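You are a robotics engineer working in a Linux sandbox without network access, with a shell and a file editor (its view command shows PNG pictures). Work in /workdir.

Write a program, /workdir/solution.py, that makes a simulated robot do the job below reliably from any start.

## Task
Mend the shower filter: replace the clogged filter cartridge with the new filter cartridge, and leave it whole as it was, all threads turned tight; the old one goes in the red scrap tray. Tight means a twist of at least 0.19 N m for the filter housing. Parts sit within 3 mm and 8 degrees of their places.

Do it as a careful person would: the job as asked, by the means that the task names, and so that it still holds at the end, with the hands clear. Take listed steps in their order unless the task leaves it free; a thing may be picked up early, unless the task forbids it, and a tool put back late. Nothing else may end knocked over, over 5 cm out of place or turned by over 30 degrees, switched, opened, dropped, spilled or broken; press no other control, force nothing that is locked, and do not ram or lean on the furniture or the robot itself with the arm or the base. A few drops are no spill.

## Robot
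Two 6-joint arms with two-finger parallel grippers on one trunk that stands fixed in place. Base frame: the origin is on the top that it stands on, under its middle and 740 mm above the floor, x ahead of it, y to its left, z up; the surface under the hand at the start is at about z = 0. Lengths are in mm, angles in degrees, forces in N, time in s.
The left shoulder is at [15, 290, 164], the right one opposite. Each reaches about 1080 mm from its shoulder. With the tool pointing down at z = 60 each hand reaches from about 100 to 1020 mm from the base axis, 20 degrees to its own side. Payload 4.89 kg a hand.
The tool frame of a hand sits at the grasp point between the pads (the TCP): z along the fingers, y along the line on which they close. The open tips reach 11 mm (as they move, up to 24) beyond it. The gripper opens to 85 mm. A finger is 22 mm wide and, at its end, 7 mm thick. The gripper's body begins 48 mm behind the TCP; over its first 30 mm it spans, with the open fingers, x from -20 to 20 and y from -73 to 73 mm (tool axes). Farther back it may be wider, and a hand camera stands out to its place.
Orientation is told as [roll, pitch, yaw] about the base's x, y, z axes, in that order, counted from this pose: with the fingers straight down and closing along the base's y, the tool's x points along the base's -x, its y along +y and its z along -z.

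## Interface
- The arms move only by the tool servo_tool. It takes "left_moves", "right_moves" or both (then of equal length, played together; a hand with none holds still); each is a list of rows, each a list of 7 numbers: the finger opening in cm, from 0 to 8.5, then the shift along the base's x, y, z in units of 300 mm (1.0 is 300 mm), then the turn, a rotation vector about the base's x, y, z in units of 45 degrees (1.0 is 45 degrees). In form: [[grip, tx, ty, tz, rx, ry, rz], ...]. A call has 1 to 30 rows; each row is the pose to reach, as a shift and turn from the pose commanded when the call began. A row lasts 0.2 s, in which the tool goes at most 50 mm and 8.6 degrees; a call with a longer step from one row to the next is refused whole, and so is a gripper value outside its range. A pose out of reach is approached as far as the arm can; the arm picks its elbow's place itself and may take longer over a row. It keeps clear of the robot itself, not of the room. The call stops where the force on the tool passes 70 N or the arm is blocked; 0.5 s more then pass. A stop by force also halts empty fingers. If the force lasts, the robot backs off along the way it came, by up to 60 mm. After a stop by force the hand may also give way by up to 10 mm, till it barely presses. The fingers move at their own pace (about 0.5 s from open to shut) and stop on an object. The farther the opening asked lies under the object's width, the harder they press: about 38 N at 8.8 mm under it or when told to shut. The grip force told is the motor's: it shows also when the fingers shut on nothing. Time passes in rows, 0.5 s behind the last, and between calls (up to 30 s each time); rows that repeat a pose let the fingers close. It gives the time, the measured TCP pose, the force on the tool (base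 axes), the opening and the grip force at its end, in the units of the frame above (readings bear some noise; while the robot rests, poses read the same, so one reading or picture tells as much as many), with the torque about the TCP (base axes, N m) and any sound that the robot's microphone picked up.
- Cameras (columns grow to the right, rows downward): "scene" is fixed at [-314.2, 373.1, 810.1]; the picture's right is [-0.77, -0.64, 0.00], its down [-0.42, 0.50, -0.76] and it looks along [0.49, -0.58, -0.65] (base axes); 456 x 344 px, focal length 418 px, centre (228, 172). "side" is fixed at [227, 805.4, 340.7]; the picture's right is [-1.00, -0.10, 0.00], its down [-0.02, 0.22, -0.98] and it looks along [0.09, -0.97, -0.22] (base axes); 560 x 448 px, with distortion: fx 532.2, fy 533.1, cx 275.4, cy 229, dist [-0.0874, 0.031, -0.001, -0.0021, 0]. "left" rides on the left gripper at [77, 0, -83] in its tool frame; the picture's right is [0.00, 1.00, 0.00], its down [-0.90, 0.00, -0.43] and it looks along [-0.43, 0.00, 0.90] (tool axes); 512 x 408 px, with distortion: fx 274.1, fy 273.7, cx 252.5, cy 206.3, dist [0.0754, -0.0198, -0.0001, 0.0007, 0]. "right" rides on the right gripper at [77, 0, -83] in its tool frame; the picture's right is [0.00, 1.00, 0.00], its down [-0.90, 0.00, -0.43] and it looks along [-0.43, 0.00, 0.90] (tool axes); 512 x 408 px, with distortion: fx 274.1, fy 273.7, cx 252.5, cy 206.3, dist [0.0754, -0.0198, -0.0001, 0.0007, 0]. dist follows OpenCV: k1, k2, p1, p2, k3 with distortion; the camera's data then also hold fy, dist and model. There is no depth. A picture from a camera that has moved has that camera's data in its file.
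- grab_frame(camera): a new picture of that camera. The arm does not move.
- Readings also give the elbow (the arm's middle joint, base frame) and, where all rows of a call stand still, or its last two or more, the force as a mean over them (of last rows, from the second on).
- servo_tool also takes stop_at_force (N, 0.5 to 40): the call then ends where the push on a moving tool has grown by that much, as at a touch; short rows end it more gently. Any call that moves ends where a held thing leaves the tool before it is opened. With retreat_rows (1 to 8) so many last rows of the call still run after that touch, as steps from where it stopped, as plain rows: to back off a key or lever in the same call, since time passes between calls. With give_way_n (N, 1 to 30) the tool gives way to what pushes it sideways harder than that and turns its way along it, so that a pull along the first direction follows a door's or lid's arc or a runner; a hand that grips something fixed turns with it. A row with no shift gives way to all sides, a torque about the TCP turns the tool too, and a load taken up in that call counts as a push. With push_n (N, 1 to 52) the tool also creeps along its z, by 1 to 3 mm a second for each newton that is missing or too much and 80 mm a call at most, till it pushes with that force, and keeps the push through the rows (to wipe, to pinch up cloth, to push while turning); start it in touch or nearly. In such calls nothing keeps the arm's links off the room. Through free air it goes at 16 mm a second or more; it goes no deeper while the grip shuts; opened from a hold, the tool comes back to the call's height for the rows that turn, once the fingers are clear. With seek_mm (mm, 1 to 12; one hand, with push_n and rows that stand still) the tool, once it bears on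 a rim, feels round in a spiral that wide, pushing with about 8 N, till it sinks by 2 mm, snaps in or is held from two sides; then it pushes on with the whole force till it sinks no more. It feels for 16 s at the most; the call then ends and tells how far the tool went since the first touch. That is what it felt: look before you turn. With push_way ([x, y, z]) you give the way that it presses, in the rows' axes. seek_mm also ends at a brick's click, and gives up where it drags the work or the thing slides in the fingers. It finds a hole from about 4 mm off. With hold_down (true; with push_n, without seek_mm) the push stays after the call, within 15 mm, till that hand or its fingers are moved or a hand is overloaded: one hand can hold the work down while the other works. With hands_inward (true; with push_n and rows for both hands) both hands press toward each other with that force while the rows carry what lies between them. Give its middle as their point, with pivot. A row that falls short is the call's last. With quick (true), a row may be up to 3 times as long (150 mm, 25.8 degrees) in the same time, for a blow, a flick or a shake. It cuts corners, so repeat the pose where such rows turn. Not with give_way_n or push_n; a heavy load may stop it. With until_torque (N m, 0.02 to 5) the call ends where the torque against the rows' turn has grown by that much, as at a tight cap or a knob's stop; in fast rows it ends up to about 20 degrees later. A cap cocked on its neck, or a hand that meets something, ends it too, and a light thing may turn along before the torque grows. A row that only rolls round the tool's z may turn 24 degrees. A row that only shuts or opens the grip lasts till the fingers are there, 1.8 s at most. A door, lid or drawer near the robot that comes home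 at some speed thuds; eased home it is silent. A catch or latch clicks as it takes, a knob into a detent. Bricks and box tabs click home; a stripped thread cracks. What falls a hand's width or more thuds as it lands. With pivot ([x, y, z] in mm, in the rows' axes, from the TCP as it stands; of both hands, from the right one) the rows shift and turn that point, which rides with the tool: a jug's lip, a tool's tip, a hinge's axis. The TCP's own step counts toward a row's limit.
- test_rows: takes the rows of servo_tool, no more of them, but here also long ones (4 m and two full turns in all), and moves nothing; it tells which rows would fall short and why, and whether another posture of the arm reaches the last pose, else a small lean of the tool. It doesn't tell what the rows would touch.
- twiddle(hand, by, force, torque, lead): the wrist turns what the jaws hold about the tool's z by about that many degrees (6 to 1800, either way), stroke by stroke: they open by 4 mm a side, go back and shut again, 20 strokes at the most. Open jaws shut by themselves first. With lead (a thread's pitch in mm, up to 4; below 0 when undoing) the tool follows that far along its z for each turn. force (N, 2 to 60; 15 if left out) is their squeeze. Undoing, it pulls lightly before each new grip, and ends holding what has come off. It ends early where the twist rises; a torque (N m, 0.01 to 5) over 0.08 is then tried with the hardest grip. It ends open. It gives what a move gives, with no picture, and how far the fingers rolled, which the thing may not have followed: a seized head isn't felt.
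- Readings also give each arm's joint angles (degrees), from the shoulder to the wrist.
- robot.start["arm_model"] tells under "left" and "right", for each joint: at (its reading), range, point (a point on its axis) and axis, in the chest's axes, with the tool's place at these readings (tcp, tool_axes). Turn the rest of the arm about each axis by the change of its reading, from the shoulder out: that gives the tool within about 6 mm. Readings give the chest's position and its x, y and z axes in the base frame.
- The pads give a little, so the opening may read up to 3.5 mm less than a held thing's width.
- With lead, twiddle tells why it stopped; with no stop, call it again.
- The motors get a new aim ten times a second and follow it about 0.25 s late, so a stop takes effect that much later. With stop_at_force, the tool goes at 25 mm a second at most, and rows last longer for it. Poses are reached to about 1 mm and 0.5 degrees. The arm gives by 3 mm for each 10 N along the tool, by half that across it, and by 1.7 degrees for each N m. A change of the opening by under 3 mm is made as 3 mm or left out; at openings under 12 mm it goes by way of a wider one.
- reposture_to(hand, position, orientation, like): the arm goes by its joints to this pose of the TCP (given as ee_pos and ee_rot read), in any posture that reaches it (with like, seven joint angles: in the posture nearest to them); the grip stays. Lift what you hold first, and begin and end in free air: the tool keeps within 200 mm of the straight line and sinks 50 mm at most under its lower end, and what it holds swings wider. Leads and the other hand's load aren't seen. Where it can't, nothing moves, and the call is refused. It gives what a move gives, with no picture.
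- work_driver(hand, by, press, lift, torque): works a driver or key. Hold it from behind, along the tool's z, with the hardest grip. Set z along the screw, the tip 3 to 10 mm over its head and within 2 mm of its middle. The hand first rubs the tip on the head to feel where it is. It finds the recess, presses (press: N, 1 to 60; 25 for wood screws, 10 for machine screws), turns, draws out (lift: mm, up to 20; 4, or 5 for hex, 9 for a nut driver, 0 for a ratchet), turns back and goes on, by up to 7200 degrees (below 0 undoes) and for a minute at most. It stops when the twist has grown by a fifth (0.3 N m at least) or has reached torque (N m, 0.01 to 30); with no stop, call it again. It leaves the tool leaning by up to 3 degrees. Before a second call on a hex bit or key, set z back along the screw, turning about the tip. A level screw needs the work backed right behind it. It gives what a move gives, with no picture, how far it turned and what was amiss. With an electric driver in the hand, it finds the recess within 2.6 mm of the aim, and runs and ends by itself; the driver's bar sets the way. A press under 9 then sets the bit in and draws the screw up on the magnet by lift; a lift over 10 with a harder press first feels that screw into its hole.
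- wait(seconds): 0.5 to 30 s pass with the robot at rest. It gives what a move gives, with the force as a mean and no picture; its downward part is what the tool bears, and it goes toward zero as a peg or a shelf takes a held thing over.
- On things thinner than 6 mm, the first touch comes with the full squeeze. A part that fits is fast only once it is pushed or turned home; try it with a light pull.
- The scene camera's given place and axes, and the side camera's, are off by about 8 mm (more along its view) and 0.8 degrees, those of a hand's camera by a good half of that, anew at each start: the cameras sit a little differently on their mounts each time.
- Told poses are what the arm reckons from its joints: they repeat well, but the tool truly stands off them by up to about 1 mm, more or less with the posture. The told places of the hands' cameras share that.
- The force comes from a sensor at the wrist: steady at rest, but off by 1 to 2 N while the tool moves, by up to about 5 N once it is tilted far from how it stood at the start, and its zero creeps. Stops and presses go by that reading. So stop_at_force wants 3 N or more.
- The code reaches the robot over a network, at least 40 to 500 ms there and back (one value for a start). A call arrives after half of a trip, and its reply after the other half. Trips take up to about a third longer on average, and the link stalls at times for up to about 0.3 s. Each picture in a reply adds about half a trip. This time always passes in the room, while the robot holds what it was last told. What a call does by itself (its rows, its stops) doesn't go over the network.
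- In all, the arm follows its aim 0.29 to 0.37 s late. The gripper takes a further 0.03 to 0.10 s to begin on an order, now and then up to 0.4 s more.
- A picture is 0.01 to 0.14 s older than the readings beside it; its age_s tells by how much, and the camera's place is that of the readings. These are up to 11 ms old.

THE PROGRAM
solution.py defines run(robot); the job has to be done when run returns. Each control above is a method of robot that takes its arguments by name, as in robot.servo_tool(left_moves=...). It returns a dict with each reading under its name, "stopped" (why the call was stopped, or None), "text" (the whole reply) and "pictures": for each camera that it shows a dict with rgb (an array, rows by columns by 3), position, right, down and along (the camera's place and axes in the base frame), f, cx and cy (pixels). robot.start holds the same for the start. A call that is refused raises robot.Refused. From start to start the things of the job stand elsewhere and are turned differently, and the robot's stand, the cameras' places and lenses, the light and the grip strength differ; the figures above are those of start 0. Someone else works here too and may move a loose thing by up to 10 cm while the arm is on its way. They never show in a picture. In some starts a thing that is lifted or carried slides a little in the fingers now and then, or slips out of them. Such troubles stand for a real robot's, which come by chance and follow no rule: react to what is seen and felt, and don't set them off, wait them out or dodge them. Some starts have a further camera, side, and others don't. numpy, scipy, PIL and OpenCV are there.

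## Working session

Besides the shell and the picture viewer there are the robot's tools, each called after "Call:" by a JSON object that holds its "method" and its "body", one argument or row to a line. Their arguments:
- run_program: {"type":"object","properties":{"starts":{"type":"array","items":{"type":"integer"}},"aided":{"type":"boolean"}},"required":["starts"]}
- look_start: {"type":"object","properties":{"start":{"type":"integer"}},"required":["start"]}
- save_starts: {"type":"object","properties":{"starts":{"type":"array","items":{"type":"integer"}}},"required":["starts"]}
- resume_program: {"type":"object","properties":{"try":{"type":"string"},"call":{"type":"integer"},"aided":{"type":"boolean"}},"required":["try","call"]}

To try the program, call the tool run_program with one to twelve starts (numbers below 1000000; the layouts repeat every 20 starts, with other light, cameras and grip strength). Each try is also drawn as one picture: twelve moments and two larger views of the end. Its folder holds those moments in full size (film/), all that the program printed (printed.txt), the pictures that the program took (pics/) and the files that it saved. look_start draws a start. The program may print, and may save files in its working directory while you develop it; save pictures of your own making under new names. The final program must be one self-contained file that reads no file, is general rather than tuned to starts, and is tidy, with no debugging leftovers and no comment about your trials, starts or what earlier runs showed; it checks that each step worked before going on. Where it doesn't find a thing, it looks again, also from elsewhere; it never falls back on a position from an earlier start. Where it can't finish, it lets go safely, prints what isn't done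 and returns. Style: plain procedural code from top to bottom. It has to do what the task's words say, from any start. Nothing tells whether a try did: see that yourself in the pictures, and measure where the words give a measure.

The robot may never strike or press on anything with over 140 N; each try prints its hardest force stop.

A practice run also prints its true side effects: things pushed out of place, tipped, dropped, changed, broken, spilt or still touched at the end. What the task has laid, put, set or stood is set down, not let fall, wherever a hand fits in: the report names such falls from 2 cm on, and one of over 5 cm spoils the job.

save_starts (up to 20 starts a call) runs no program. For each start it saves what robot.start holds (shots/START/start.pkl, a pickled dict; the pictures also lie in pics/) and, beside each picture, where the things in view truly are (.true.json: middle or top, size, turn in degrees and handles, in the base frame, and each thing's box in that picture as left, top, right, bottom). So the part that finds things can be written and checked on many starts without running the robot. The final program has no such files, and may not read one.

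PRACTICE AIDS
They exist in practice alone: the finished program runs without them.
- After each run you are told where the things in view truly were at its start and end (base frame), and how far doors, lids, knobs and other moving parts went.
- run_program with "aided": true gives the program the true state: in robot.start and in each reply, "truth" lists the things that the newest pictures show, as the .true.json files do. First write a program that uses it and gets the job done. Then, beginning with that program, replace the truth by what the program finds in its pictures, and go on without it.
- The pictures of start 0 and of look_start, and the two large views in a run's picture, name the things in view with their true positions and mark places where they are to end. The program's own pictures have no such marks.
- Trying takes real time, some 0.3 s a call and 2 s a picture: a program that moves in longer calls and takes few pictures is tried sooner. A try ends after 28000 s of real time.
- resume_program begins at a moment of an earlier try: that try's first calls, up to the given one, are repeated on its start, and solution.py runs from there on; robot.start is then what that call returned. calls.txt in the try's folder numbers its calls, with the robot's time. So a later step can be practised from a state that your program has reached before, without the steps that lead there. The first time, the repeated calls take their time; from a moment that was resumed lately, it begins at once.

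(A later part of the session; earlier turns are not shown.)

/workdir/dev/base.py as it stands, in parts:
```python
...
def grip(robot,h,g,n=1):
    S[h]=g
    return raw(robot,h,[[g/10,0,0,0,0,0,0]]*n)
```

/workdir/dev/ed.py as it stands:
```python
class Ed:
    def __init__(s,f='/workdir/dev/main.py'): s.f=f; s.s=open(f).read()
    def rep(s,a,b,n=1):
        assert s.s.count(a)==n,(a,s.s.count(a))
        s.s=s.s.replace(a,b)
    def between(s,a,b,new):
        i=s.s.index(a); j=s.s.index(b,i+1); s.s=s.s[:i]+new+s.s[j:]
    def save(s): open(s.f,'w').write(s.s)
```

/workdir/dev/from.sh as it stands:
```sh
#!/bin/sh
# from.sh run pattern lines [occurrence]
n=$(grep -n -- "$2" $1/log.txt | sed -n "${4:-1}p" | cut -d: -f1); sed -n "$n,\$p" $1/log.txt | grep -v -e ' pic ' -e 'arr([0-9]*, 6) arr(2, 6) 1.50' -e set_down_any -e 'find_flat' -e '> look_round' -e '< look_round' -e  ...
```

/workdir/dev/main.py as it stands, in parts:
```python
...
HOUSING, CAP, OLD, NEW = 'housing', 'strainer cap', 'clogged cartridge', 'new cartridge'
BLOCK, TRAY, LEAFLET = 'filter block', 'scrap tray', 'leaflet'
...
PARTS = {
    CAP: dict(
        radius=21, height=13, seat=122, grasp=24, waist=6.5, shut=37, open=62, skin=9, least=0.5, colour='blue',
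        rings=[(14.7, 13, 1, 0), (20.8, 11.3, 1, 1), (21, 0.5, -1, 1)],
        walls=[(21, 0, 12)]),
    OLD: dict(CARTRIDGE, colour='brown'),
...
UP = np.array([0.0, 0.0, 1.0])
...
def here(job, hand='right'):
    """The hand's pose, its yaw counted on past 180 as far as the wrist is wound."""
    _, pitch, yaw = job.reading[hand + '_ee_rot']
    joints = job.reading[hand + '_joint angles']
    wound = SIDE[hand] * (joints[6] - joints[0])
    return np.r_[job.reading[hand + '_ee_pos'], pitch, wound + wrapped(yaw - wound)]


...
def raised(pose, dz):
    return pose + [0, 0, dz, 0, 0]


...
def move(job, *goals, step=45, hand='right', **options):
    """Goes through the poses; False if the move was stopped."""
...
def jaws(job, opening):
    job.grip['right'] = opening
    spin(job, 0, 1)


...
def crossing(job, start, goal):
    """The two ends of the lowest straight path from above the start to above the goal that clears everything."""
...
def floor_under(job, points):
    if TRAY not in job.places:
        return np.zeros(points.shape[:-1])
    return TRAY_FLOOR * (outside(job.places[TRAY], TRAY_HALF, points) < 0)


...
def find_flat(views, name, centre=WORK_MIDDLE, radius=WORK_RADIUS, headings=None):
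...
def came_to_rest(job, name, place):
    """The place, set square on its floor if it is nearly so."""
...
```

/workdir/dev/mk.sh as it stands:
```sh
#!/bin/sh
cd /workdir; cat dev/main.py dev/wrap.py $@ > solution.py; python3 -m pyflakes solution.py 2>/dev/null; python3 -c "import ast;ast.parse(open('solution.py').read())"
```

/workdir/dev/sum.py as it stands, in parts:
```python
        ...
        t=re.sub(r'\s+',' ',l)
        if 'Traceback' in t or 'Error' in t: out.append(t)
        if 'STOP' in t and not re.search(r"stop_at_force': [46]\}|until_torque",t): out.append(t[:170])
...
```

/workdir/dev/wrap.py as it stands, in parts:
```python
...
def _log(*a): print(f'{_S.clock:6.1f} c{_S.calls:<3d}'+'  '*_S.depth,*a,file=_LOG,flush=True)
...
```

Call:
{"method": "run_program", "body": {
  "starts": [28,32,33,34,36,37,38,39,20,21,22,23],
  "aided": true
}}

```text
start 28: the program ran to its end; ended at 465 s after 325 calls; force stops 0; side effects: none; picture: runs/018_start28/film.png
truly, at the start (base frame, mm): new filter cartridge middle [216.0, -157.0, 40.0], turned -105.0 degrees; strainer cap middle [355.0, -30.0, 128.0], turned -90.0 degrees; filter housing middle [355.0, -30.0, 110.0], turned -90.0 degrees; clogged filter cartridge middle [355.0, -30.0, 90.0], turned -90.0 degrees; scrap top [347.0, 231.0, 4.0], turned -102.0 degrees; leaflet middle [663.0, 77.0, 133.0], turned -91.0 degrees; red scrap tray middle [347.0, 231.0, 15.0], turned -102.0 degrees
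truly, at the end (base frame, mm): new filter cartridge middle [355.0, -30.0, 90.0], turned -105.0 degrees; strainer cap middle [355.0, -30.0, 128.0], turned -90.0 degrees; filter housing middle [355.0, -30.0, 110.0], turned -104.0 degrees; clogged filter cartridge middle [349.0, 233.0, 44.0], turned -90.0 degrees; scrap top [347.0, 231.0, 4.0], turned -102.0 degrees; red scrap tray middle [347.0, 231.0, 15.0], turned -102.0 degrees
The filter is mended and tight, and the clogged cartridge is in the tray.

start 32: the program ran to its end; ended at 686 s after 435 calls; force stops 0; side effects: none; picture: runs/018_start32/film.png
truly, at the start (base frame, mm): new filter cartridge middle [338.0, -191.0, 40.0], turned -46.0 degrees; strainer cap middle [255.0, -80.0, 128.0], turned -90.0 degrees; filter housing middle [255.0, -80.0, 110.0], turned -90.0 degrees; clogged filter cartridge middle [255.0, -80.0, 90.0], turned -90.0 degrees; scrap top [339.0, 195.0, 4.0], turned -57.0 degrees; leaflet middle [532.0, -188.0, 133.0], turned -94.0 degrees; red scrap tray middle [339.0, 195.0, 15.0], turned -57.0 degrees
truly, at the end (base frame, mm): new filter cartridge middle [255.0, -80.0, 90.0], turned -43.0 degrees; strainer cap middle [255.0, -80.0, 128.0], turned -89.0 degrees; filter housing middle [255.0, -80.0, 110.0], turned -90.0 degrees; clogged filter cartridge middle [340.0, 195.0, 44.0], turned -90.0 degrees; scrap top [339.0, 195.0, 4.0], turned -57.0 degrees; red scrap tray middle [339.0, 195.0, 15.0], turned -57.0 degrees
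The filter is mended and tight, and the clogged cartridge is in the tray.

start 33: the program ran to its end; ended at 530 s after 324 calls; force stops 0; side effects: none; picture: runs/018_start33/film.png
truly, at the start (base frame, mm): new filter cartridge middle [348.0, -161.0, 40.0], turned -180.0 degrees; strainer cap middle [205.0, -30.0, 128.0], turned -90.0 degrees; filter housing middle [205.0, -30.0, 110.0], turned -90.0 degrees; clogged filter cartridge middle [205.0, -30.0, 90.0], turned -90.0 degrees; scrap top [299.0, 189.0, 4.0], turned -77.0 degrees; leaflet middle [509.0, -65.0, 133.0], turned -85.0 degrees; red scrap tray middle [299.0, 189.0, 15.0], turned -77.0 degrees
truly, at the end (base frame, mm): new filter cartridge middle [205.0, -29.0, 90.0], turned -179.0 degrees; strainer cap middle [206.0, -29.0, 128.0], turned -90.0 degrees; filter housing middle [205.0, -30.0, 110.0], turned -100.0 degrees; clogged filter cartridge middle [297.0, 189.0, 44.0], turned -90.0 degrees; scrap top [299.0, 189.0, 4.0], turned -77.0 degrees; red scrap tray middle [299.0, 189.0, 15.0], turned -77.0 degrees
The filter is mended and tight, and the clogged cartridge is in the tray.

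start 34: the program ran to its end; ended at 482 s after 328 calls; force stops 0; side effects: none; picture: runs/018_start34/film.png
truly, at the start (base frame, mm): new filter cartridge middle [147.0, -218.0, 40.0], turned -174.0 degrees; strainer cap middle [255.0, -130.0, 128.0], turned -90.0 degrees; filter housing middle [255.0, -130.0, 110.0], turned -90.0 degrees; clogged filter cartridge middle [255.0, -130.0, 90.0], turned -90.0 degrees; scrap top [144.0, 9.0, 4.0], turned -95.0 degrees; leaflet middle [467.0, -114.0, 133.0], turned -78.0 degrees; red scrap tray middle [144.0, 9.0, 15.0], turned -95.0 degrees
truly, at the end (base frame, mm): new filter cartridge middle [255.0, -130.0, 90.0], turned -173.0 degrees; strainer cap middle [255.0, -130.0, 128.0], turned -90.0 degrees; filter housing middle [255.0, -130.0, 110.0], turned -91.0 degrees; clogged filter cartridge middle [145.0, 8.0, 44.0], turned 60.0 degrees; scrap top [144.0, 9.0, 4.0], turned -95.0 degrees; red scrap tray middle [144.0, 9.0, 15.0], turned -95.0 degrees
The filter is mended and tight, and the clogged cartridge is in the tray.

start 36: the program ran to its end; ended at 485 s after 325 calls; force stops 0; side effects: none; picture: runs/018_start36/film.png
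truly, at the start (base frame, mm): new filter cartridge middle [217.0, -175.0, 40.0], turned 130.0 degrees; strainer cap middle [305.0, -80.0, 128.0], turned -90.0 degrees; filter housing middle [305.0, -80.0, 110.0], turned -90.0 degrees; clogged filter cartridge middle [305.0, -80.0, 90.0], turned -90.0 degrees; scrap top [224.0, 102.0, 4.0], turned -48.0 degrees; leaflet middle [475.0, -103.0, 133.0], turned -85.0 degrees
truly, at the end (base frame, mm): new filter cartridge middle [305.0, -80.0, 90.0], turned 130.0 degrees; strainer cap middle [305.0, -80.0, 128.0], turned -90.0 degrees; filter housing middle [305.0, -80.0, 110.0], turned -85.0 degrees; clogged filter cartridge middle [226.0, 103.0, 44.0], turned -90.0 degrees; scrap top [224.0, 102.0, 4.0], turned -48.0 degrees; red scrap tray middle [224.0, 102.0, 15.0], turned -48.0 degrees
The filter is mended and tight, and the clogged cartridge is in the tray.

start 37: the program ran to its end; ended at 535 s after 387 calls; force stops 0; side effects: none; picture: runs/018_start37/film.png
truly, at the start (base frame, mm): new filter cartridge middle [366.0, -94.0, 40.0], turned -111.0 degrees; filter housing middle [355.0, 20.0, 110.0], turned -90.0 degrees; clogged filter cartridge middle [355.0, 20.0, 90.0], turned -90.0 degrees; scrap top [226.0, 148.0, 4.0], turned -111.0 degrees; leaflet middle [594.0, 132.0, 133.0], turned -95.0 degrees
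truly, at the end (base frame, mm): new filter cartridge middle [355.0, 19.0, 90.0], turned -115.0 degrees; filter housing middle [355.0, 20.0, 110.0], turned -87.0 degrees; clogged filter cartridge middle [228.0, 147.0, 44.0], turned -91.0 degrees; red scrap tray middle [226.0, 148.0, 15.0], turned -111.0 degrees
The filter is mended and tight, and the clogged cartridge is in the tray.

start 38: the program ran to its end; ended at 605 s after 326 calls; force stops 0; side effects: none; picture: runs/018_start38/film.png
truly, at the start (base frame, mm): new filter cartridge middle [450.0, 16.0, 40.0], turned -56.0 degrees; strainer cap middle [355.0, 70.0, 128.0], turned -90.0 degrees; filter housing middle [355.0, 70.0, 110.0], turned -90.0 degrees; clogged filter cartridge middle [355.0, 70.0, 90.0], turned -90.0 degrees; scrap top [189.0, 197.0, 4.0], turned -76.0 degrees; leaflet middle [639.0, 167.0, 133.0], turned -102.0 degrees
truly, at the end (base frame, mm): new filter cartridge middle [355.0, 70.0, 90.0], turned -56.0 degrees; strainer cap middle [355.0, 70.0, 128.0], turned -90.0 degrees; filter housing middle [355.0, 70.0, 110.0], turned -88.0 degrees; clogged filter cartridge middle [190.0, 197.0, 44.0], turned -90.0 degrees; scrap top [189.0, 197.0, 4.0], turned -76.0 degrees; red scrap tray middle [189.0, 197.0, 15.0], turned -76.0 degrees
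The filter is mended and tight, and the clogged cartridge is in the tray.

start 39: the program ran to its end; ended at 540 s after 327 calls; force stops 0; side effects: none; picture: runs/018_start39/film.png
truly, at the start (base frame, mm): new filter cartridge middle [186.0, -142.0, 40.0], turned 87.0 degrees; strainer cap middle [305.0, -80.0, 128.0], turned -90.0 degrees; filter housing middle [305.0, -80.0, 110.0], turned -90.0 degrees; clogged filter cartridge middle [305.0, -80.0, 90.0], turned -90.0 degrees; scrap top [284.0, 118.0, 4.0], turned -66.0 degrees; leaflet middle [537.0, 40.0, 133.0], turned -102.0 degrees; red scrap tray middle [284.0, 118.0, 15.0], turned -66.0 degrees
truly, at the end (base frame, mm): new filter cartridge middle [305.0, -80.0, 90.0], turned 92.0 degrees; strainer cap middle [305.0, -80.0, 128.0], turned -106.0 degrees; filter housing middle [305.0, -80.0, 110.0], turned -85.0 degrees; clogged filter cartridge middle [283.0, 120.0, 44.0], turned -90.0 degrees; scrap top [284.0, 118.0, 4.0], turned -66.0 degrees; red scrap tray middle [284.0, 118.0, 15.0], turned -66.0 degrees
The filter is mended and tight, and the clogged cartridge is in the tray.

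start 20: the program ran to its end; ended at 483 s after 326 calls; force stops 0; side effects: none; picture: runs/018_start20/film.png
truly, at the start (base frame, mm): new filter cartridge middle [103.0, -122.0, 40.0], turned 71.0 degrees; strainer cap middle [255.0, -80.0, 128.0], turned -90.0 degrees; filter housing middle [255.0, -80.0, 110.0], turned -90.0 degrees; clogged filter cartridge middle [255.0, -80.0, 90.0], turned -90.0 degrees; scrap top [215.0, 130.0, 4.0], turned -80.0 degrees; leaflet middle [447.0, -98.0, 133.0], turned -83.0 degrees
truly, at the end (base frame, mm): new filter cartridge middle [255.0, -80.0, 90.0], turned 70.0 degrees; strainer cap middle [256.0, -79.0, 128.0], turned -90.0 degrees; filter housing middle [255.0, -80.0, 110.0], turned -86.0 degrees; clogged filter cartridge middle [216.0, 132.0, 44.0], turned -90.0 degrees; scrap top [215.0, 130.0, 4.0], turned -80.0 degrees; red scrap tray middle [215.0, 130.0, 15.0], turned -80.0 degrees; leaflet middle [447.0, -98.0, 133.0], turned -83.0 degrees
The filter is mended and tight, and the clogged cartridge is in the tray.

start 21: the program ran to its end; ended at 466 s after 327 calls; force stops 0; side effects: none; picture: runs/018_start21/film.png
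truly, at the start (base frame, mm): new filter cartridge middle [409.0, -339.0, 40.0], turned -44.0 degrees; strainer cap middle [305.0, -80.0, 128.0], turned -90.0 degrees; filter housing middle [305.0, -80.0, 110.0], turned -90.0 degrees; clogged filter cartridge middle [305.0, -80.0, 90.0], turned -90.0 degrees; scrap top [175.0, 117.0, 4.0], turned -61.0 degrees; leaflet middle [544.0, 43.0, 133.0], turned -103.0 degrees
truly, at the end (base frame, mm): new filter cartridge middle [305.0, -80.0, 90.0], turned -44.0 degrees; strainer cap middle [305.0, -80.0, 128.0], turned -90.0 degrees; filter housing middle [305.0, -80.0, 110.0], turned -91.0 degrees; clogged filter cartridge middle [177.0, 117.0, 44.0], turned -90.0 degrees; scrap top [175.0, 117.0, 4.0], turned -61.0 degrees; red scrap tray middle [175.0, 117.0, 15.0], turned -61.0 degrees
The filter is mended and tight, and the clogged cartridge is in the tray.

start 22: the program ran to its end; ended at 674 s after 356 calls; force stops 0; side effects: none; picture: runs/018_start22/film.png
truly, at the start (base frame, mm): new filter cartridge middle [319.0, -59.0, 40.0], turned -44.0 degrees; strainer cap middle [355.0, 70.0, 128.0], turned -90.0 degrees; filter housing middle [355.0, 70.0, 110.0], turned -90.0 degrees; clogged filter cartridge middle [355.0, 70.0, 90.0], turned -90.0 degrees; scrap top [304.0, 311.0, 4.0], turned -92.0 degrees; leaflet middle [625.0, 102.0, 133.0], turned -83.0 degrees; red scrap tray middle [304.0, 311.0, 15.0], turned -92.0 degrees
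truly, at the end (base frame, mm): new filter cartridge middle [355.0, 70.0, 90.0], turned -44.0 degrees; strainer cap middle [355.0, 70.0, 128.0], turned -90.0 degrees; filter housing middle [355.0, 70.0, 110.0], turned -89.0 degrees; clogged filter cartridge middle [306.0, 312.0, 44.0], turned -89.0 degrees; scrap top [304.0, 311.0, 4.0], turned -92.0 degrees
The filter is mended and tight, and the clogged cartridge is in the tray.

start 23: the program ran to its end; ended at 517 s after 325 calls; force stops 0; side effects: none; picture: runs/018_start23/film.png
truly, at the start (base frame, mm): new filter cartridge middle [271.0, -70.0, 40.0], turned -120.0 degrees; strainer cap middle [305.0, 70.0, 128.0], turned -90.0 degrees; filter housing middle [305.0, 70.0, 110.0], turned -90.0 degrees; clogged filter cartridge middle [305.0, 70.0, 90.0], turned -90.0 degrees; scrap top [138.0, 242.0, 4.0], turned -71.0 degrees; leaflet middle [548.0, 76.0, 133.0], turned -108.0 degrees
truly, at the end (base frame, mm): new filter cartridge middle [305.0, 69.0, 90.0], turned -120.0 degrees; strainer cap middle [305.0, 70.0, 128.0], turned -90.0 degrees; filter housing middle [305.0, 70.0, 110.0], turned -86.0 degrees; clogged filter cartridge middle [138.0, 243.0, 44.0], turned -90.0 degrees; scrap top [138.0, 242.0, 4.0], turned -71.0 degrees; red scrap tray middle [138.0, 242.0, 15.0], turned -71.0 degrees
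The filter is mended and tight, and the clogged cartridge is in the tray.
```

```bash
cd /workdir; python3 dev/sum.py 'runs/018*'; grep -h SOUND runs/018*/log.txt | cut -c1-200; for r in runs/018*; do echo $r $(grep -h creep $r/log.txt | awk '{print $NF}'); done
```

```text
runs/018_start20 482.5 s: cal err [0.9 0.8 0. ] | search new 0.80 err [ 0.5 0.8 -1.1] tilt 1/0 | T:hou | T:str | T:clo | T:new | T:str | T:hou | tq -0.23

runs/018_start21 465.5 s: cal err [ 0.4 -0.1 0. ] | search new 0.75 err [ 0.9 -2.5 -2.5] tilt 1/0 | T:hou | T:str | T:clo | T:new | T:str | T:hou | tq -0.21

runs/018_start22 673.6 s: cal err [ 0.6 -0.5 0. ] | search new 0.80 err [ 0.3 -0.6 -1.3] tilt 0/0 | T:hou | T:str | T:clo | T:new | T:str | T:hou |  468.7 c257 STOP servo_tool {} stopped in row 5 (right hand): the held thing left the tool; the commanded pose is now the measured one [230.4, 73.8, 155.4] [0.2, -0.2, -0 |  468.7 c257 < put -> False  | search housing 0.71 err [ 0.3 0.5 -2.1] tilt 0/0 | T:hou | high 2.40 | tq -0.23

runs/018_start23 516.9 s: cal err [-0.8 0.1 0. ] | search new 0.79 err [-1.4 -0.2 -0.5] tilt 0/0 | T:hou | T:str | T:clo | T:new | T:str | high 5.79 | T:hou | tq -0.24

runs/018_start28 465.0 s: cal err [ 1.2 -0.2 0. ] | search new 0.82 err [ 1.4 -0.2 -2. ] tilt 1/0 | T:hou | T:str | T:clo | T:new | T:str | high 6.20 | T:hou | high 2.45 | tq -0.23

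runs/018_start32 685.8 s: cal err [-0.2 -0.7 0. ] | search new 0.77 err [-0.1 -1. -1.1] tilt 1/0 | T:hou | T:str | T:clo | T:new |  306.8 c192 < inspect -> False  |  306.8 c192 < put -> False  | T:new | high 22.66 |  353.2 c225 STOP servo_tool {'push_n': 8, 'seek_mm': 4} stopped in row 3 (right hand): it sank and bears again, or is held from two sides; the commanded pose is now t [25 |  359.0 c231 < inspect -> False  |  359.0 c231 < put -> False cpu 1.1 | T:new | high 22.37 | T:str | high 6.29 | T:hou |  508.4 c334 STOP servo_tool {} stopped in row 5 (right hand): the held thing left the tool; the commanded pose is now the measured one [125.6, -91.2, 146.3] [-0.2, 0.1, - |  508.4 c334 < put -> False  | search housing 0.74 err [-1. -2.2 -0.8] tilt 2/0 | T:hou | high 3.14 |  575.7 c374 STOP servo_tool {'push_n': 8, 'seek_mm': 4} stopped in row 3 (right hand): it sank and bears again, or is held from two sides; the commanded pose is now t [25 | tq -0.21

runs/018_start33 529.1 s: cal err [-0.2 0.7 0. ] | search new 0.82 err [-0.8 1.2 -0.7] tilt 1/0 | T:hou | T:str | T:clo | T:new | T:str | high 5.82 | T:hou | tq -0.2

runs/018_start34 481.5 s: cal err [ 0.2 -0.4 0. ] | search new 0.81 err [ 0.5 -2.1 -1. ] tilt 3/0 | T:hou | T:str | T:clo | T:new | T:str | high 4.69 | T:hou | tq -0.25

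runs/018_start36 484.3 s: cal err [-0.5 -0.5 0. ] | search new 0.82 err [-1.1 -0.7 -2. ] tilt 1/0 | T:hou | T:str | T:clo | T:new | T:str | T:hou | tq -0.21

runs/018_start37 534.8 s: cal err [ 0.2 -0.9 0. ] | search new 0.81 err [-0.5 -1. -0.6] tilt 1/0 | T:hou | T:str | T:clo |  206.8 c140 STOP servo_tool {} stopped in row 4 (right hand): the held thing left the tool; the commanded pose is now the measured one [354.8, 18.9, 189.5] [-0.8, -0.3, - |  206.8 c140 < put -> False  | T:clo | T:new |  289.1 c209 STOP servo_tool {} stopped in row 6 (right hand): the held thing left the tool; the commanded pose is now the measured one [365.3, -94.7, 169.2] [-0.2, 0.0, - |  289.1 c209 < put -> False  | search new 0.80 err [-0.2 -1.5 -1.3] tilt 1/0 | T:new | T:str | high 5.53 | T:hou | tq -0.21

runs/018_start38 603.7 s: cal err [0.3 0.5 0. ] | search new 0.83 err [-0.2 1. -1.4] tilt 2/0 | T:hou | T:str | T:clo | T:new | T:str | high 5.75 | T:hou | tq -0.21

runs/018_start39 539.1 s: cal err [-0.5 -0.1 0. ] | search new 0.82 err [ 1. 0. -1.2] tilt 2/0 | T:hou | T:str | T:clo | T:new | T:str | T:hou | tq -0.22

runs/018_start20 0.22 0.23 0.26 0.31 0.32 0.33
runs/018_start21 0.25 0.26 0.3 0.33 0.34 0.35 0.35 0.37
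runs/018_start22 0.24 0.27 0.29 0.32 0.35
runs/018_start23 0.2 0.24 0.27 0.29 0.31 0.33
runs/018_start28 0.23 0.25 0.27 0.31 0.32 0.35
runs/018_start32 0.21 0.23 0.26 0.28 0.32 0.34
runs/018_start33 0.24 0.28 0.31 0.33 0.36
runs/018_start34 0.23 0.26 0.29 0.32 0.33 0.34 0.34 0.6
runs/018_start36 0.24 0.3 0.31 0.33 0.37
runs/018_start37 0.22 0.26 0.28 0.29 0.32 0.35
runs/018_start38 0.24 0.27 0.29 0.31 0.35 0.36
runs/018_start39 0.23 0.27 0.27 0.3 0.31 0.33 0.33 0.35
```

View /workdir/runs/018_start37/film.png

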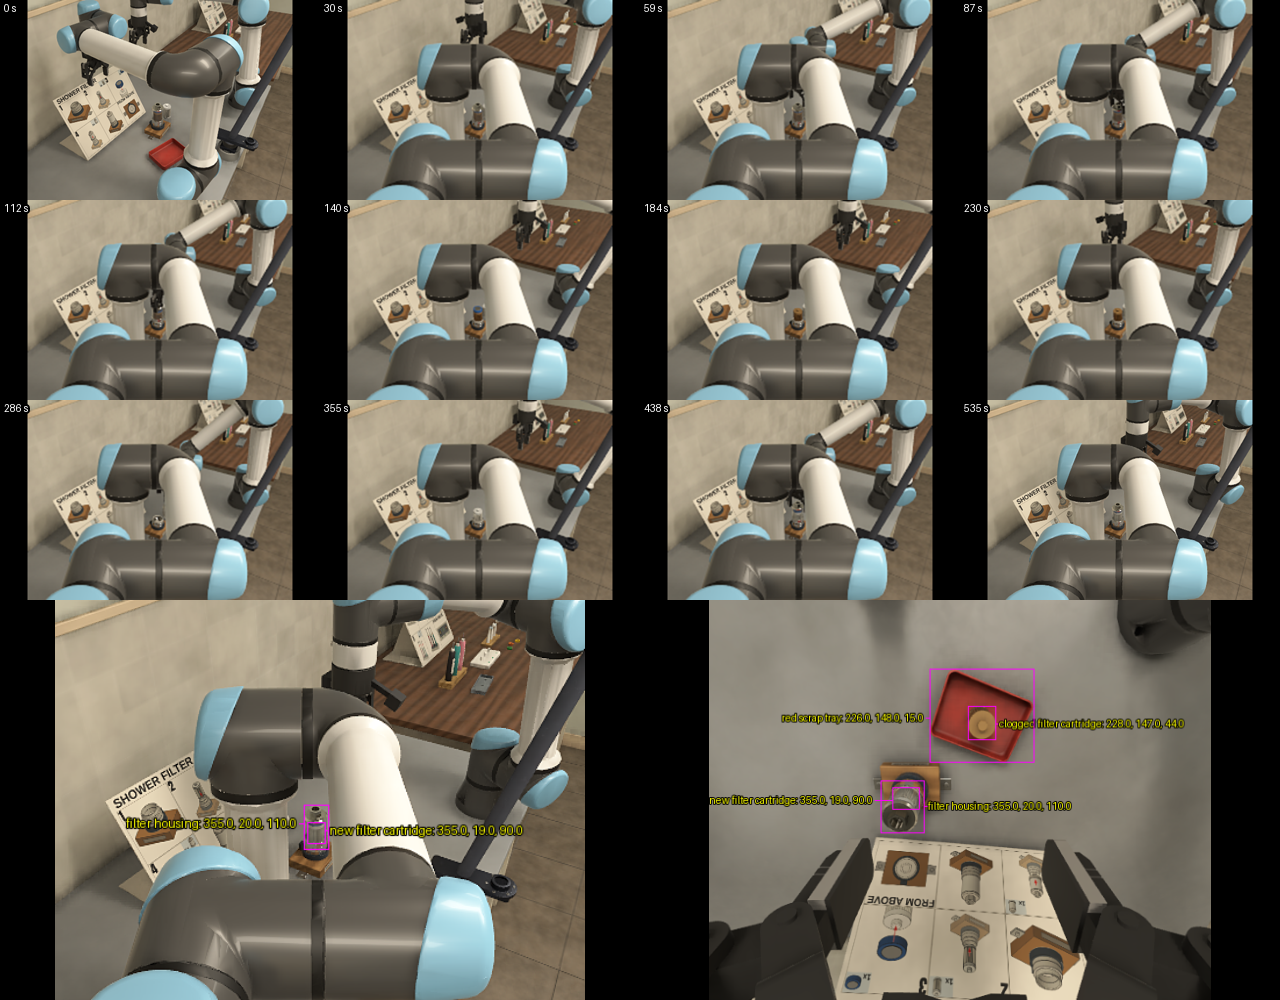

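```bash
cd /workdir && W=200 sh dev/from.sh runs/018_start32 "> take  new" 46 1; grep -A24 "> screw_home" runs/018_start34/log.txt | cut -c1-200; grep calibrate runs/018_start32/log.txt
```

```text
c163 > take new
c165 = plan_grasp new -> ([ 337.9 -192. 76. 0. 0. ], 0.00) 
c170 = bm 1v new 1 -> ([ 337.66 -191.17 0. 0. 0. 1. ], 0.89) err [-0.3 -0.2 0. ] tilt 0/0 
c174 = bm 1v new 1 -> ([ 337.99 -191.25 0. 0. 0. 1. ], 0.76) err [-0. -0.2 0. ] tilt 0/0 
c176 = close_on new 0.00 -> True at [ 337.9 -190.5 76.2 -0.1 -0. ] op 41.6
c176 < take -> True 
c176 > put filter
c177 = plan_put filter -> ([254.8 -80.7 50. ], -0.00) 
c181 = check_lie view -> None [ 0. 76.2 0.1]err [0.4 0.4 0.2] tilt 0/1 pitch 0.0 
c185 STOP {'stop_at_force': 4} row 6 [254.9, -80.0, 126.4] [0.3, 1.2, 0.7] [0.01, -0.08, 0.01]
c185 = lower [254.8 -80.7 126.2 0. -0. ] -> 0.16 at [254.9 -80. 126.4 0. -0.1] op 41.6
c187 = open_up -> None at [254.6 -80.5 126.3 -0.2 0. ] op 66.4
c192 = bm 2v new 1 -> ([251.33 -82.98 49.84 0.04 0.03 1. ], 0.75) err [-1.9 -1. -0.2] tilt 3/0 
c192 < inspect -> False 
c192 < put -> False 
c202 > take new
c204 = plan_grasp new -> ([254.6 -81. 125.7 2.5 -0. ], 0.00) 
c209 = bm 1v new 1 -> ([251.28 -83.21 49.84 0.04 0.03 1. ], 0.83) err [-2. -1.2 -0.2] tilt 3/0 
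c213 = bm 1v new 1 -> ([251.52 -83.06 49.84 0.04 0.03 1. ], 0.69) err [-1.7 -1. -0.2] tilt 3/0 
c215 = close_on new 0.00 -> True at [255.1 -81.3 126.2 2.5 0. ] op 41.6
c215 < take -> True 
c215 > put filter
c216 = plan_put filter -> ([254.8 -80.7 50. ], 0.00) 
c220 = check_lie view -> None [ 0.2 76.4 -0. ]err [-1.5 -0.2 -0.7] tilt 0/3 pitch 0.0 
c223 STOP {'stop_at_force': 4} row 11 (right hand): the force on the tool changed by as much as was asked; the commanded pose now [255.1, -80.6, 149.1] [-0.5, 0.2, 1.0] [-0.08, -0.04, 0.01]
c223 = lower [255.1 -80.7 126.4 0. 0. ] -> 22.66 at [255.1 -80.6 149.1 0. 0. ] op 41.6
c225 STOP {'push_n': 8, 'seek_mm': 4} row 3 (right hand): it sank and bears again, or is held from two sides; the commanded pose is now t [253.6, -80.4, 126.4] [0.0, 0.0, 0.6] [-0.01, -0.1, 0.0]
c226 = open_up -> None at [253.6 -80.4 126.3 2. 0. ] op 66.4
c231 = bm 2v new 1 -> ([251.4 -79.44 49.91 0.04 -0.01 1. ], 0.75) err [-1.1 0.1 -0.1] tilt 2/0 
c231 < inspect -> False 
c231 < put -> False cpu 1.1
c241 > take new
c243 = plan_grasp new -> ([254.3 -80.3 125.9 2.2 0. ], 0.00) 
c248 = bm 1v new 1 -> ([251.35 -79.37 49.91 0.04 -0.01 1. ], 0.84) err [-1.1 0.2 -0.1] tilt 2/0 
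c252 = bm 1v new 1 -> ([251.24 -79.4 49.91 0.04 -0.01 1. ], 0.67) err [-1.2 0.1 -0.1] tilt 2/0 
c254 = close_on new 0.00 -> True at [253.4 -80.3 126. 1.9 0. ] op 41.6
c254 < take -> True 
c254 > put filter
c255 = plan_put filter -> ([254.8 -80.7 50. ], 0.00) 
c259 = check_lie view -> None [-0.4 76.1 0.3]err [-1.8 0.1 -0.4] tilt 0/2 pitch 0.0 
c262 STOP {'stop_at_force': 4} row 11 (right hand): the force on the tool changed by as much as was asked; the commanded pose now [254.2, -80.5, 148.6] [-0.9, 0.2, -0.4] [0.12, 0.07, 0.0]
c262 = lower [254.3 -80.7 126.2 0. 0. ] -> 22.37 at [254.2 -80.5 148.6 0.4 -0. ] op 41.6
c265 = open_up -> None at [252.6 -78.7 126. 0.1 3.9] op 66.4
c270 = bm 2v new 1 -> ([256.06 -79.76 49.61 -0.01 0. 1. ], 0.76) err [ 0.5 -0.6 -0.4] tilt 1/0 
c270 < inspect -> True 
c270 < put -> True cpu 1.0
 396.8 c281   > screw_home 
 409.8 c287     = close_on  housing -> True at [ 255.8 -129.9  148.3   -0.3  183.9] op 55.6 gf 34.8 F [-0.9, 1.5, 2.6] M -0.04 
 415.9 c289     = open_up  -> None at [ 255.5 -129.4  145.6   -0.3 -116.1] op 76.3 gf 0.1 F [-1.0, 0.5, 0.2] M -0.01 
 421.7 c292     = close_on  housing -> True at [ 255.1 -130.   145.3    0.1  183.9] op 54.7 gf 33.8 F [0.2, 3.3, 0.4] M 0.0 
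 427.9 c294     = open_up  -> None at [ 255.  -129.7  142.8    0.1 -116.2] op 76.3 gf 0.1 F [-0.6, 0.6, 0.1] M -0.02 
 433.5 c297     = close_on  housing -> True at [ 254.7 -130.1  142.1    0.2  183.4] op 55.6 gf 35.0 F [-0.3, 3.7, 1.5] M -0.04 
 440.1 c299     = open_up  -> None at [ 255.  -130.1  139.4    0.  -116.6] op 76.3 gf 0.0 F [-0.1, -0.3, 0.3] M 0.01 
 445.9 c302     = close_on  housing -> True at [ 255.2 -130.   138.4    0.   183.7] op 55.3 gf 34.3 F [-0.7, 2.2, 1.3] M 0.01 
 457.5 c304     STOP servo_tool {'push_n': 4, 'until_torque': 0.15} stopped in row 21 (right hand): the torque grew by the amount asked; the commanded pose is now the measured on [254.9, -130.0, 137.2
 458.6 c305     creep 15.9 0.23
 459.7 c306     creep 14.1 0.26
 460.8 c307     creep 11.9 0.29
 461.8 c308     creep 10.2 0.32
 462.9 c309     creep 8.2 0.33
 463.9 c310     creep 6.3 0.34
 465.0 c311     creep 4.2 0.34
 466.1 c312     creep 2.7 0.6
 467.1 c313     = open_up  -> None at [ 254.8 -129.9  137.     0.1    1.6] op 76.3 gf 0.1 F [-0.5, -0.3, 0.2] M -0.01 
 467.1 c313     > inspect  housing filter
 468.2 c315       pic 50 [ 254.8 -129.9  137. ] [-0.1, 0.1, 1.6]
 471.1 c318       pic 51 [ 254.2 -130.3  222.1] [-0.1, 0.1, 1.6]
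 471.1 c318       = best_match 2v housing arr(319, 6) arr(6, 6) 1 -> ([ 254.68 -130.82   62.1     0.01    0.      1.  ], 0.67) err [ 0.  -0.7  0.1] tilt 0/0 
 471.1 c318     < inspect  -> True  
 471.1 c318   < screw_home  -> True  
 471.1 c318 < assemble  -> None  cpu 8.1
  58.2 c31    = calibrate  7v () -> None [-0.25  3.05  3.46 -0.35  0.21 -0.28]err [-0.2 -1.   0. ] tilt 0/0 
  77.5 c42    = calibrate  7v 2v -> None [-0.21  4.02  4.32 -0.16  0.22 -0.3 ]err [-0.2 -0.7  0. ] tilt 0/0 cpu 1.0
```

```bash
cd /workdir/dev && python3 - <<'E'
from ed import Ed
e=Ed()
e.rep("= 62, 3, 0.33","= 62, 3, 0.3")
e.between("def came_to_rest","def loose_match",'''def came_to_rest(job, name, place):
    """The place, set square about the part's upper half if it is nearly so, and on its floor if it is nearly there."""
    if abs(place[5]) < 0.985:
        return place
    height, axis = PARTS[name]['height'], UP * np.sign(place[5])
    foot = place[:3] + (place[3:] - axis) * 0.75 * height
    over_floor = min(foot[2], foot[2] + axis[2] * height) - floor_under(job, foot)
    return np.r_[foot - UP * over_floor * (abs(over_floor) < 5), axis]


''')
e.rep('''        off = place[:3] - np.r_[job.places[BLOCK][:2], PARTS[name]['seat']]
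        return np.hypot(*off[:2]) < 2.7 and off[2] < 2.2 and np.hypot(*place[3:5]) < 0.09
''','''        off = job.places[name][:3] - np.r_[job.places[BLOCK][:2], PARTS[name]['seat']]
        return np.hypot(*off[:2]) < 2.7 and off[2] < 2.2 and place[5] > np.cos(np.radians(5.5))
''')
e.save()
E
cat > inj_slip.py <<'E'
import os as _os
_rng=np.random.default_rng(int.from_bytes(_os.urandom(4),'little'))
_ALL=[(HOUSING,True),(CAP,True),(OLD,True),(NEW,False),(CAP,False),(HOUSING,False)]
_SLIPS={_ALL[i] for i in _rng.choice(6,2,replace=False)}
_travel_over=travel_over
def travel_over(job,goal):
    if job.hold and _S.stack[-1:]==['put']:
        key=(job.hold.name,bool(np.linalg.norm(here(job)[:2]-job.places[BLOCK][:2])<10))
        if key in _SLIPS:
            _SLIPS.remove(key); up,over=crossing(job,here(job),goal); t=_rng.uniform(0,1)**2
            move(job,up,step=20); move(job,up+(over-up)*t,step=30); _log('INJECT slip',key,round(t,2),here(job))
            g=job.grip['right']; jaws(job,g+24); move(job,raised(here(job),30)); jaws(job,g); return False
    return _travel_over(job,goal)
E
cd ..; sed -i "s/        if 'Traceback' in t or 'Error' in t: out.append(t)/        if 'Traceback' in t or 'Error' in t or 'INJECT' in t or 'SOUND' in t: out.append(t[:110])/" dev/sum.py; sh dev/mk.sh dev/inj_slip.py; grep -c "find_flat.*leaflet.*None" runs/01[3-8]*/log.txt | grep -v ":0"
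```

```text
(no output)
```

Call:
{"method": "run_program", "body": {
  "starts": [24,25,26,27,29,30,31,35,40,42,48,54],
  "aided": true
}}

```text
start 24: the program ran to its end; ended at 1003 s after 520 calls; force stops 0; side effects: none; picture: runs/019_start24/film.png
truly, at the start (base frame, mm): new filter cartridge middle [324.0, 75.0, 40.0], turned -179.0 degrees; strainer cap middle [255.0, 20.0, 128.0], turned -90.0 degrees; filter housing middle [255.0, 20.0, 110.0], turned -90.0 degrees; clogged filter cartridge middle [255.0, 20.0, 90.0], turned -90.0 degrees; scrap top [102.0, 237.0, 4.0], turned -93.0 degrees; leaflet middle [528.0, -33.0, 133.0], turned -97.0 degrees
truly, at the end (base frame, mm): new filter cartridge middle [256.0, 20.0, 90.0], turned -12.0 degrees; strainer cap middle [256.0, 20.0, 128.0], turned -117.0 degrees; filter housing middle [255.0, 20.0, 110.0], turned -27.0 degrees; clogged filter cartridge middle [104.0, 238.0, 44.0], turned -90.0 degrees; scrap top [102.0, 237.0, 4.0], turned -93.0 degrees; red scrap tray middle [102.0, 237.0, 15.0], turned -93.0 degrees
The filter is mended and tight, and the clogged cartridge is in the tray.

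start 25: the program ran to its end; ended at 798 s after 476 calls; force stops 0; side effects: sf old was dropped, not set down; picture: runs/019_start25/film.png
truly, at the start (base frame, mm): new filter cartridge middle [263.0, -197.0, 40.0], turned -101.0 degrees; strainer cap middle [355.0, 20.0, 128.0], turned -90.0 degrees; filter housing middle [355.0, 20.0, 110.0], turned -90.0 degrees; clogged filter cartridge middle [355.0, 20.0, 90.0], turned -90.0 degrees; scrap top [211.0, 188.0, 4.0], turned -54.0 degrees; leaflet middle [600.0, -66.0, 133.0], turned -83.0 degrees
truly, at the end (base frame, mm): new filter cartridge middle [263.0, -197.0, 40.0], turned -101.0 degrees; strainer cap middle [351.0, -134.0, 6.0], turned -105.0 degrees; filter housing middle [229.0, 15.0, 48.0], turned 60.0 degrees; clogged filter cartridge middle [249.0, 118.0, 34.0], turned -161.0 degrees; scrap top [192.0, 212.0, 4.0], turned -56.0 degrees; red scrap tray middle [192.0, 212.0, 15.0], turned -56.0 degrees
Stopped: the clogged cartridge could not be moved. Not done: put the clogged cartridge in the tray; fit the new cartridge, the cap and the housing.

start 26: the program ran to its end; ended at 1091 s after 683 calls; force stops 0; side effects: none; picture: runs/019_start26/film.png
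truly, at the start (base frame, mm): new filter cartridge middle [268.0, 32.0, 40.0], turned -94.0 degrees; strainer cap middle [305.0, -80.0, 128.0], turned -90.0 degrees; filter housing middle [305.0, -80.0, 110.0], turned -90.0 degrees; clogged filter cartridge middle [305.0, -80.0, 90.0], turned -90.0 degrees; scrap top [356.0, 186.0, 4.0], turned -84.0 degrees; leaflet middle [544.0, -178.0, 133.0], turned -72.0 degrees; red scrap tray middle [356.0, 186.0, 15.0], turned -84.0 degrees
truly, at the end (base frame, mm): new filter cartridge middle [305.0, -79.0, 90.0], turned -94.0 degrees; strainer cap middle [305.0, -79.0, 128.0], turned -89.0 degrees; filter housing middle [215.0, -59.0, 37.0], turned 99.0 degrees; clogged filter cartridge middle [357.0, 188.0, 44.0], turned -108.0 degrees; scrap top [356.0, 186.0, 4.0], turned -84.0 degrees
Stopped: the housing could not be moved. Not done: fit the new cartridge, the cap and the housing.

start 27: the program ran to its end; ended at 840 s after 424 calls; force stops 0; side effects: sf old on the floor; picture: runs/019_start27/film.png
truly, at the start (base frame, mm): new filter cartridge middle [179.0, -185.0, 40.0], turned 2.0 degrees; strainer cap middle [255.0, 20.0, 128.0], turned -90.0 degrees; filter housing middle [255.0, 20.0, 110.0], turned -90.0 degrees; clogged filter cartridge middle [255.0, 20.0, 90.0], turned -90.0 degrees; scrap top [118.0, 149.0, 4.0], turned -103.0 degrees; leaflet middle [441.0, 147.0, 133.0], turned -83.0 degrees
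truly, at the end (base frame, mm): new filter cartridge middle [179.0, -185.0, 40.0], turned 2.0 degrees; strainer cap middle [137.0, -86.0, 6.0], turned 9.0 degrees; filter housing middle [274.0, -135.0, 48.0], turned 31.0 degrees; clogged filter cartridge middle [523.0, 509.0, -719.0], turned 12.0 degrees; scrap top [118.0, 149.0, 4.0], turned -103.0 degrees
Stopped: the clogged cartridge was not found. Not done: put the clogged cartridge in the tray; fit the new cartridge, the cap and the housing.

start 29: the program ran to its end; ended at 690 s after 537 calls; force stops 0; side effects: none; picture: runs/019_start29/film.png
truly, at the start (base frame, mm): new filter cartridge middle [156.0, -261.0, 40.0], turned -34.0 degrees; strainer cap middle [255.0, -30.0, 128.0], turned -90.0 degrees; filter housing middle [255.0, -30.0, 110.0], turned -90.0 degrees; clogged filter cartridge middle [255.0, -30.0, 90.0], turned -90.0 degrees; scrap top [136.0, 223.0, 4.0], turned -102.0 degrees; leaflet middle [519.0, 7.0, 133.0], turned -102.0 degrees
truly, at the end (base frame, mm): new filter cartridge middle [260.0, -180.0, 21.0], turned -53.0 degrees; strainer cap middle [320.0, 120.0, 6.0], turned -75.0 degrees; filter housing middle [124.0, -90.0, 48.0], turned 15.0 degrees; clogged filter cartridge middle [138.0, 223.0, 25.0], turned 71.0 degrees; scrap top [136.0, 223.0, 4.0], turned -102.0 degrees; red scrap tray middle [136.0, 223.0, 15.0], turned -102.0 degrees
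Stopped: the new cartridge could not be moved. Not done: fit the new cartridge, the cap and the housing.

start 30: the program ran to its end; ended at 665 s after 468 calls; force stops 0; side effects: none; picture: runs/019_start30/film.png
truly, at the start (base frame, mm): new filter cartridge middle [325.0, -220.0, 40.0], turned 136.0 degrees; strainer cap middle [255.0, -130.0, 128.0], turned -90.0 degrees; filter housing middle [255.0, -130.0, 110.0], turned -90.0 degrees; clogged filter cartridge middle [255.0, -130.0, 90.0], turned -90.0 degrees; scrap top [182.0, 87.0, 4.0], turned -83.0 degrees; leaflet middle [510.0, -124.0, 133.0], turned -94.0 degrees
truly, at the end (base frame, mm): new filter cartridge middle [255.0, -130.0, 90.0], turned 145.0 degrees; strainer cap middle [256.0, -130.0, 128.0], turned -90.0 degrees; filter housing middle [255.0, -130.0, 110.0], turned -84.0 degrees; clogged filter cartridge middle [182.0, 89.0, 44.0], turned -90.0 degrees; scrap top [182.0, 87.0, 4.0], turned -83.0 degrees; red scrap tray middle [182.0, 87.0, 15.0], turned -83.0 degrees
The filter is mended and tight, and the clogged cartridge is in the tray.

start 31: the program ran to its end; ended at 946 s after 574 calls; force stops 0; side effects: none; picture: runs/019_start31/film.png
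truly, at the start (base frame, mm): new filter cartridge middle [361.0, -240.0, 40.0], turned 120.0 degrees; strainer cap middle [355.0, -80.0, 128.0], turned -90.0 degrees; filter housing middle [355.0, -80.0, 110.0], turned -90.0 degrees; clogged filter cartridge middle [355.0, -80.0, 90.0], turned -90.0 degrees; scrap top [263.0, 190.0, 4.0], turned -75.0 degrees; leaflet middle [603.0, -47.0, 133.0], turned -78.0 degrees; red scrap tray middle [263.0, 190.0, 15.0], turned -75.0 degrees
truly, at the end (base frame, mm): new filter cartridge middle [355.0, -80.0, 90.0], turned 120.0 degrees; strainer cap middle [355.0, -80.0, 128.0], turned -66.0 degrees; filter housing middle [130.0, -38.0, 29.0], turned -94.0 degrees; clogged filter cartridge middle [262.0, 190.0, 44.0], turned -141.0 degrees; scrap top [263.0, 190.0, 4.0], turned -75.0 degrees; red scrap tray middle [263.0, 190.0, 15.0], turned -75.0 degrees
Stopped: the housing could not be moved. Not done: fit the new cartridge, the cap and the housing.

start 35: the program ran to its end; ended at 511 s after 281 calls; force stops 0; side effects: sf bowl on the floor; picture: runs/019_start35/film.png
truly, at the start (base frame, mm): new filter cartridge middle [180.0, -207.0, 40.0], turned -86.0 degrees; strainer cap middle [305.0, -30.0, 128.0], turned -90.0 degrees; filter housing middle [305.0, -30.0, 110.0], turned -90.0 degrees; clogged filter cartridge middle [305.0, -30.0, 90.0], turned -90.0 degrees; scrap top [246.0, 202.0, 4.0], turned -124.0 degrees; leaflet middle [537.0, -127.0, 133.0], turned -110.0 degrees; red scrap tray middle [246.0, 202.0, 15.0], turned -124.0 degrees
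truly, at the end (base frame, mm): new filter cartridge middle [180.0, -207.0, 40.0], turned -86.0 degrees; strainer cap middle [305.0, -30.0, 128.0], turned -90.0 degrees; filter housing middle [232.0, -138.0, -711.0], turned 129.0 degrees; clogged filter cartridge middle [305.0, -30.0, 90.0], turned -90.0 degrees; scrap top [246.0, 204.0, 4.0], turned -124.0 degrees; leaflet middle [537.0, -127.0, 133.0], turned -110.0 degrees
Stopped: the housing was not found. Not done: unscrew the housing; take off the strainer cap; put the clogged cartridge in the tray; fit the new cartridge, the cap and the housing.

start 40: the program ran to its end; ended at 557 s after 327 calls; force stops 0; side effects: none; picture: runs/019_start40/film.png
truly, at the start (base frame, mm): new filter cartridge middle [102.0, -122.0, 40.0], turned 71.0 degrees; strainer cap middle [255.0, -80.0, 128.0], turned -90.0 degrees; filter housing middle [255.0, -80.0, 110.0], turned -90.0 degrees; clogged filter cartridge middle [255.0, -80.0, 90.0], turned -90.0 degrees; scrap top [215.0, 130.0, 4.0], turned -80.0 degrees; leaflet middle [447.0, -99.0, 133.0], turned -83.0 degrees
truly, at the end (base frame, mm): new filter cartridge middle [255.0, -79.0, 90.0], turned 71.0 degrees; strainer cap middle [256.0, -79.0, 128.0], turned -88.0 degrees; filter housing middle [255.0, -80.0, 110.0], turned -88.0 degrees; clogged filter cartridge middle [215.0, 132.0, 44.0], turned -90.0 degrees; scrap top [215.0, 130.0, 4.0], turned -80.0 degrees; red scrap tray middle [215.0, 130.0, 15.0], turned -80.0 degrees; leaflet middle [447.0, -99.0, 133.0], turned -83.0 degrees
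The filter is mended and tight, and the clogged cartridge is in the tray.

start 42: the program ran to its end; ended at 803 s after 461 calls; force stops 0; side effects: none; picture: runs/019_start42/film.png
truly, at the start (base frame, mm): new filter cartridge middle [319.0, -59.0, 40.0], turned -44.0 degrees; strainer cap middle [355.0, 70.0, 128.0], turned -90.0 degrees; filter housing middle [355.0, 70.0, 110.0], turned -90.0 degrees; clogged filter cartridge middle [355.0, 70.0, 90.0], turned -90.0 degrees; scrap top [304.0, 311.0, 4.0], turned -92.0 degrees; leaflet middle [625.0, 102.0, 133.0], turned -83.0 degrees; red scrap tray middle [304.0, 311.0, 15.0], turned -92.0 degrees
truly, at the end (base frame, mm): new filter cartridge middle [355.0, 69.0, 90.0], turned -44.0 degrees; strainer cap middle [356.0, 70.0, 128.0], turned 117.0 degrees; filter housing middle [355.0, 70.0, 110.0], turned -86.0 degrees; clogged filter cartridge middle [304.0, 310.0, 44.0], turned -91.0 degrees; scrap top [304.0, 311.0, 4.0], turned -92.0 degrees
The filter is mended and tight, and the clogged cartridge is in the tray.

start 48: the program ran to its end; ended at 632 s after 360 calls; force stops 0; side effects: none; picture: runs/019_start48/film.png
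truly, at the start (base frame, mm): new filter cartridge middle [216.0, -157.0, 40.0], turned -105.0 degrees; strainer cap middle [355.0, -30.0, 128.0], turned -90.0 degrees; filter housing middle [355.0, -30.0, 110.0], turned -90.0 degrees; clogged filter cartridge middle [355.0, -30.0, 90.0], turned -90.0 degrees; scrap top [347.0, 231.0, 4.0], turned -102.0 degrees; leaflet middle [663.0, 77.0, 133.0], turned -91.0 degrees; red scrap tray middle [347.0, 231.0, 15.0], turned -102.0 degrees
truly, at the end (base frame, mm): new filter cartridge middle [355.0, -30.0, 90.0], turned -94.0 degrees; strainer cap middle [355.0, -30.0, 128.0], turned -76.0 degrees; filter housing middle [355.0, -30.0, 110.0], turned -85.0 degrees; clogged filter cartridge middle [348.0, 233.0, 44.0], turned -90.0 degrees; scrap top [347.0, 231.0, 4.0], turned -102.0 degrees; red scrap tray middle [347.0, 231.0, 15.0], turned -102.0 degrees
The filter is mended and tight, and the clogged cartridge is in the tray.

start 54: the program ran to its end; ended at 554 s after 322 calls; force stops 0; side effects: none; picture: runs/019_start54/film.png
truly, at the start (base frame, mm): new filter cartridge middle [147.0, -218.0, 40.0], turned -174.0 degrees; strainer cap middle [255.0, -130.0, 128.0], turned -90.0 degrees; filter housing middle [255.0, -130.0, 110.0], turned -90.0 degrees; clogged filter cartridge middle [255.0, -130.0, 90.0], turned -90.0 degrees; scrap top [144.0, 9.0, 4.0], turned -95.0 degrees; leaflet middle [467.0, -114.0, 133.0], turned -78.0 degrees; red scrap tray middle [144.0, 9.0, 15.0], turned -95.0 degrees
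truly, at the end (base frame, mm): new filter cartridge middle [255.0, -129.0, 90.0], turned -173.0 degrees; strainer cap middle [254.0, -130.0, 128.0], turned -89.0 degrees; filter housing middle [255.0, -130.0, 110.0], turned -80.0 degrees; clogged filter cartridge middle [144.0, 10.0, 44.0], turned -93.0 degrees; scrap top [144.0, 9.0, 4.0], turned -95.0 degrees; red scrap tray middle [144.0, 9.0, 15.0], turned -95.0 degrees
The filter is mended and tight, and the clogged cartridge is in the tray.
```

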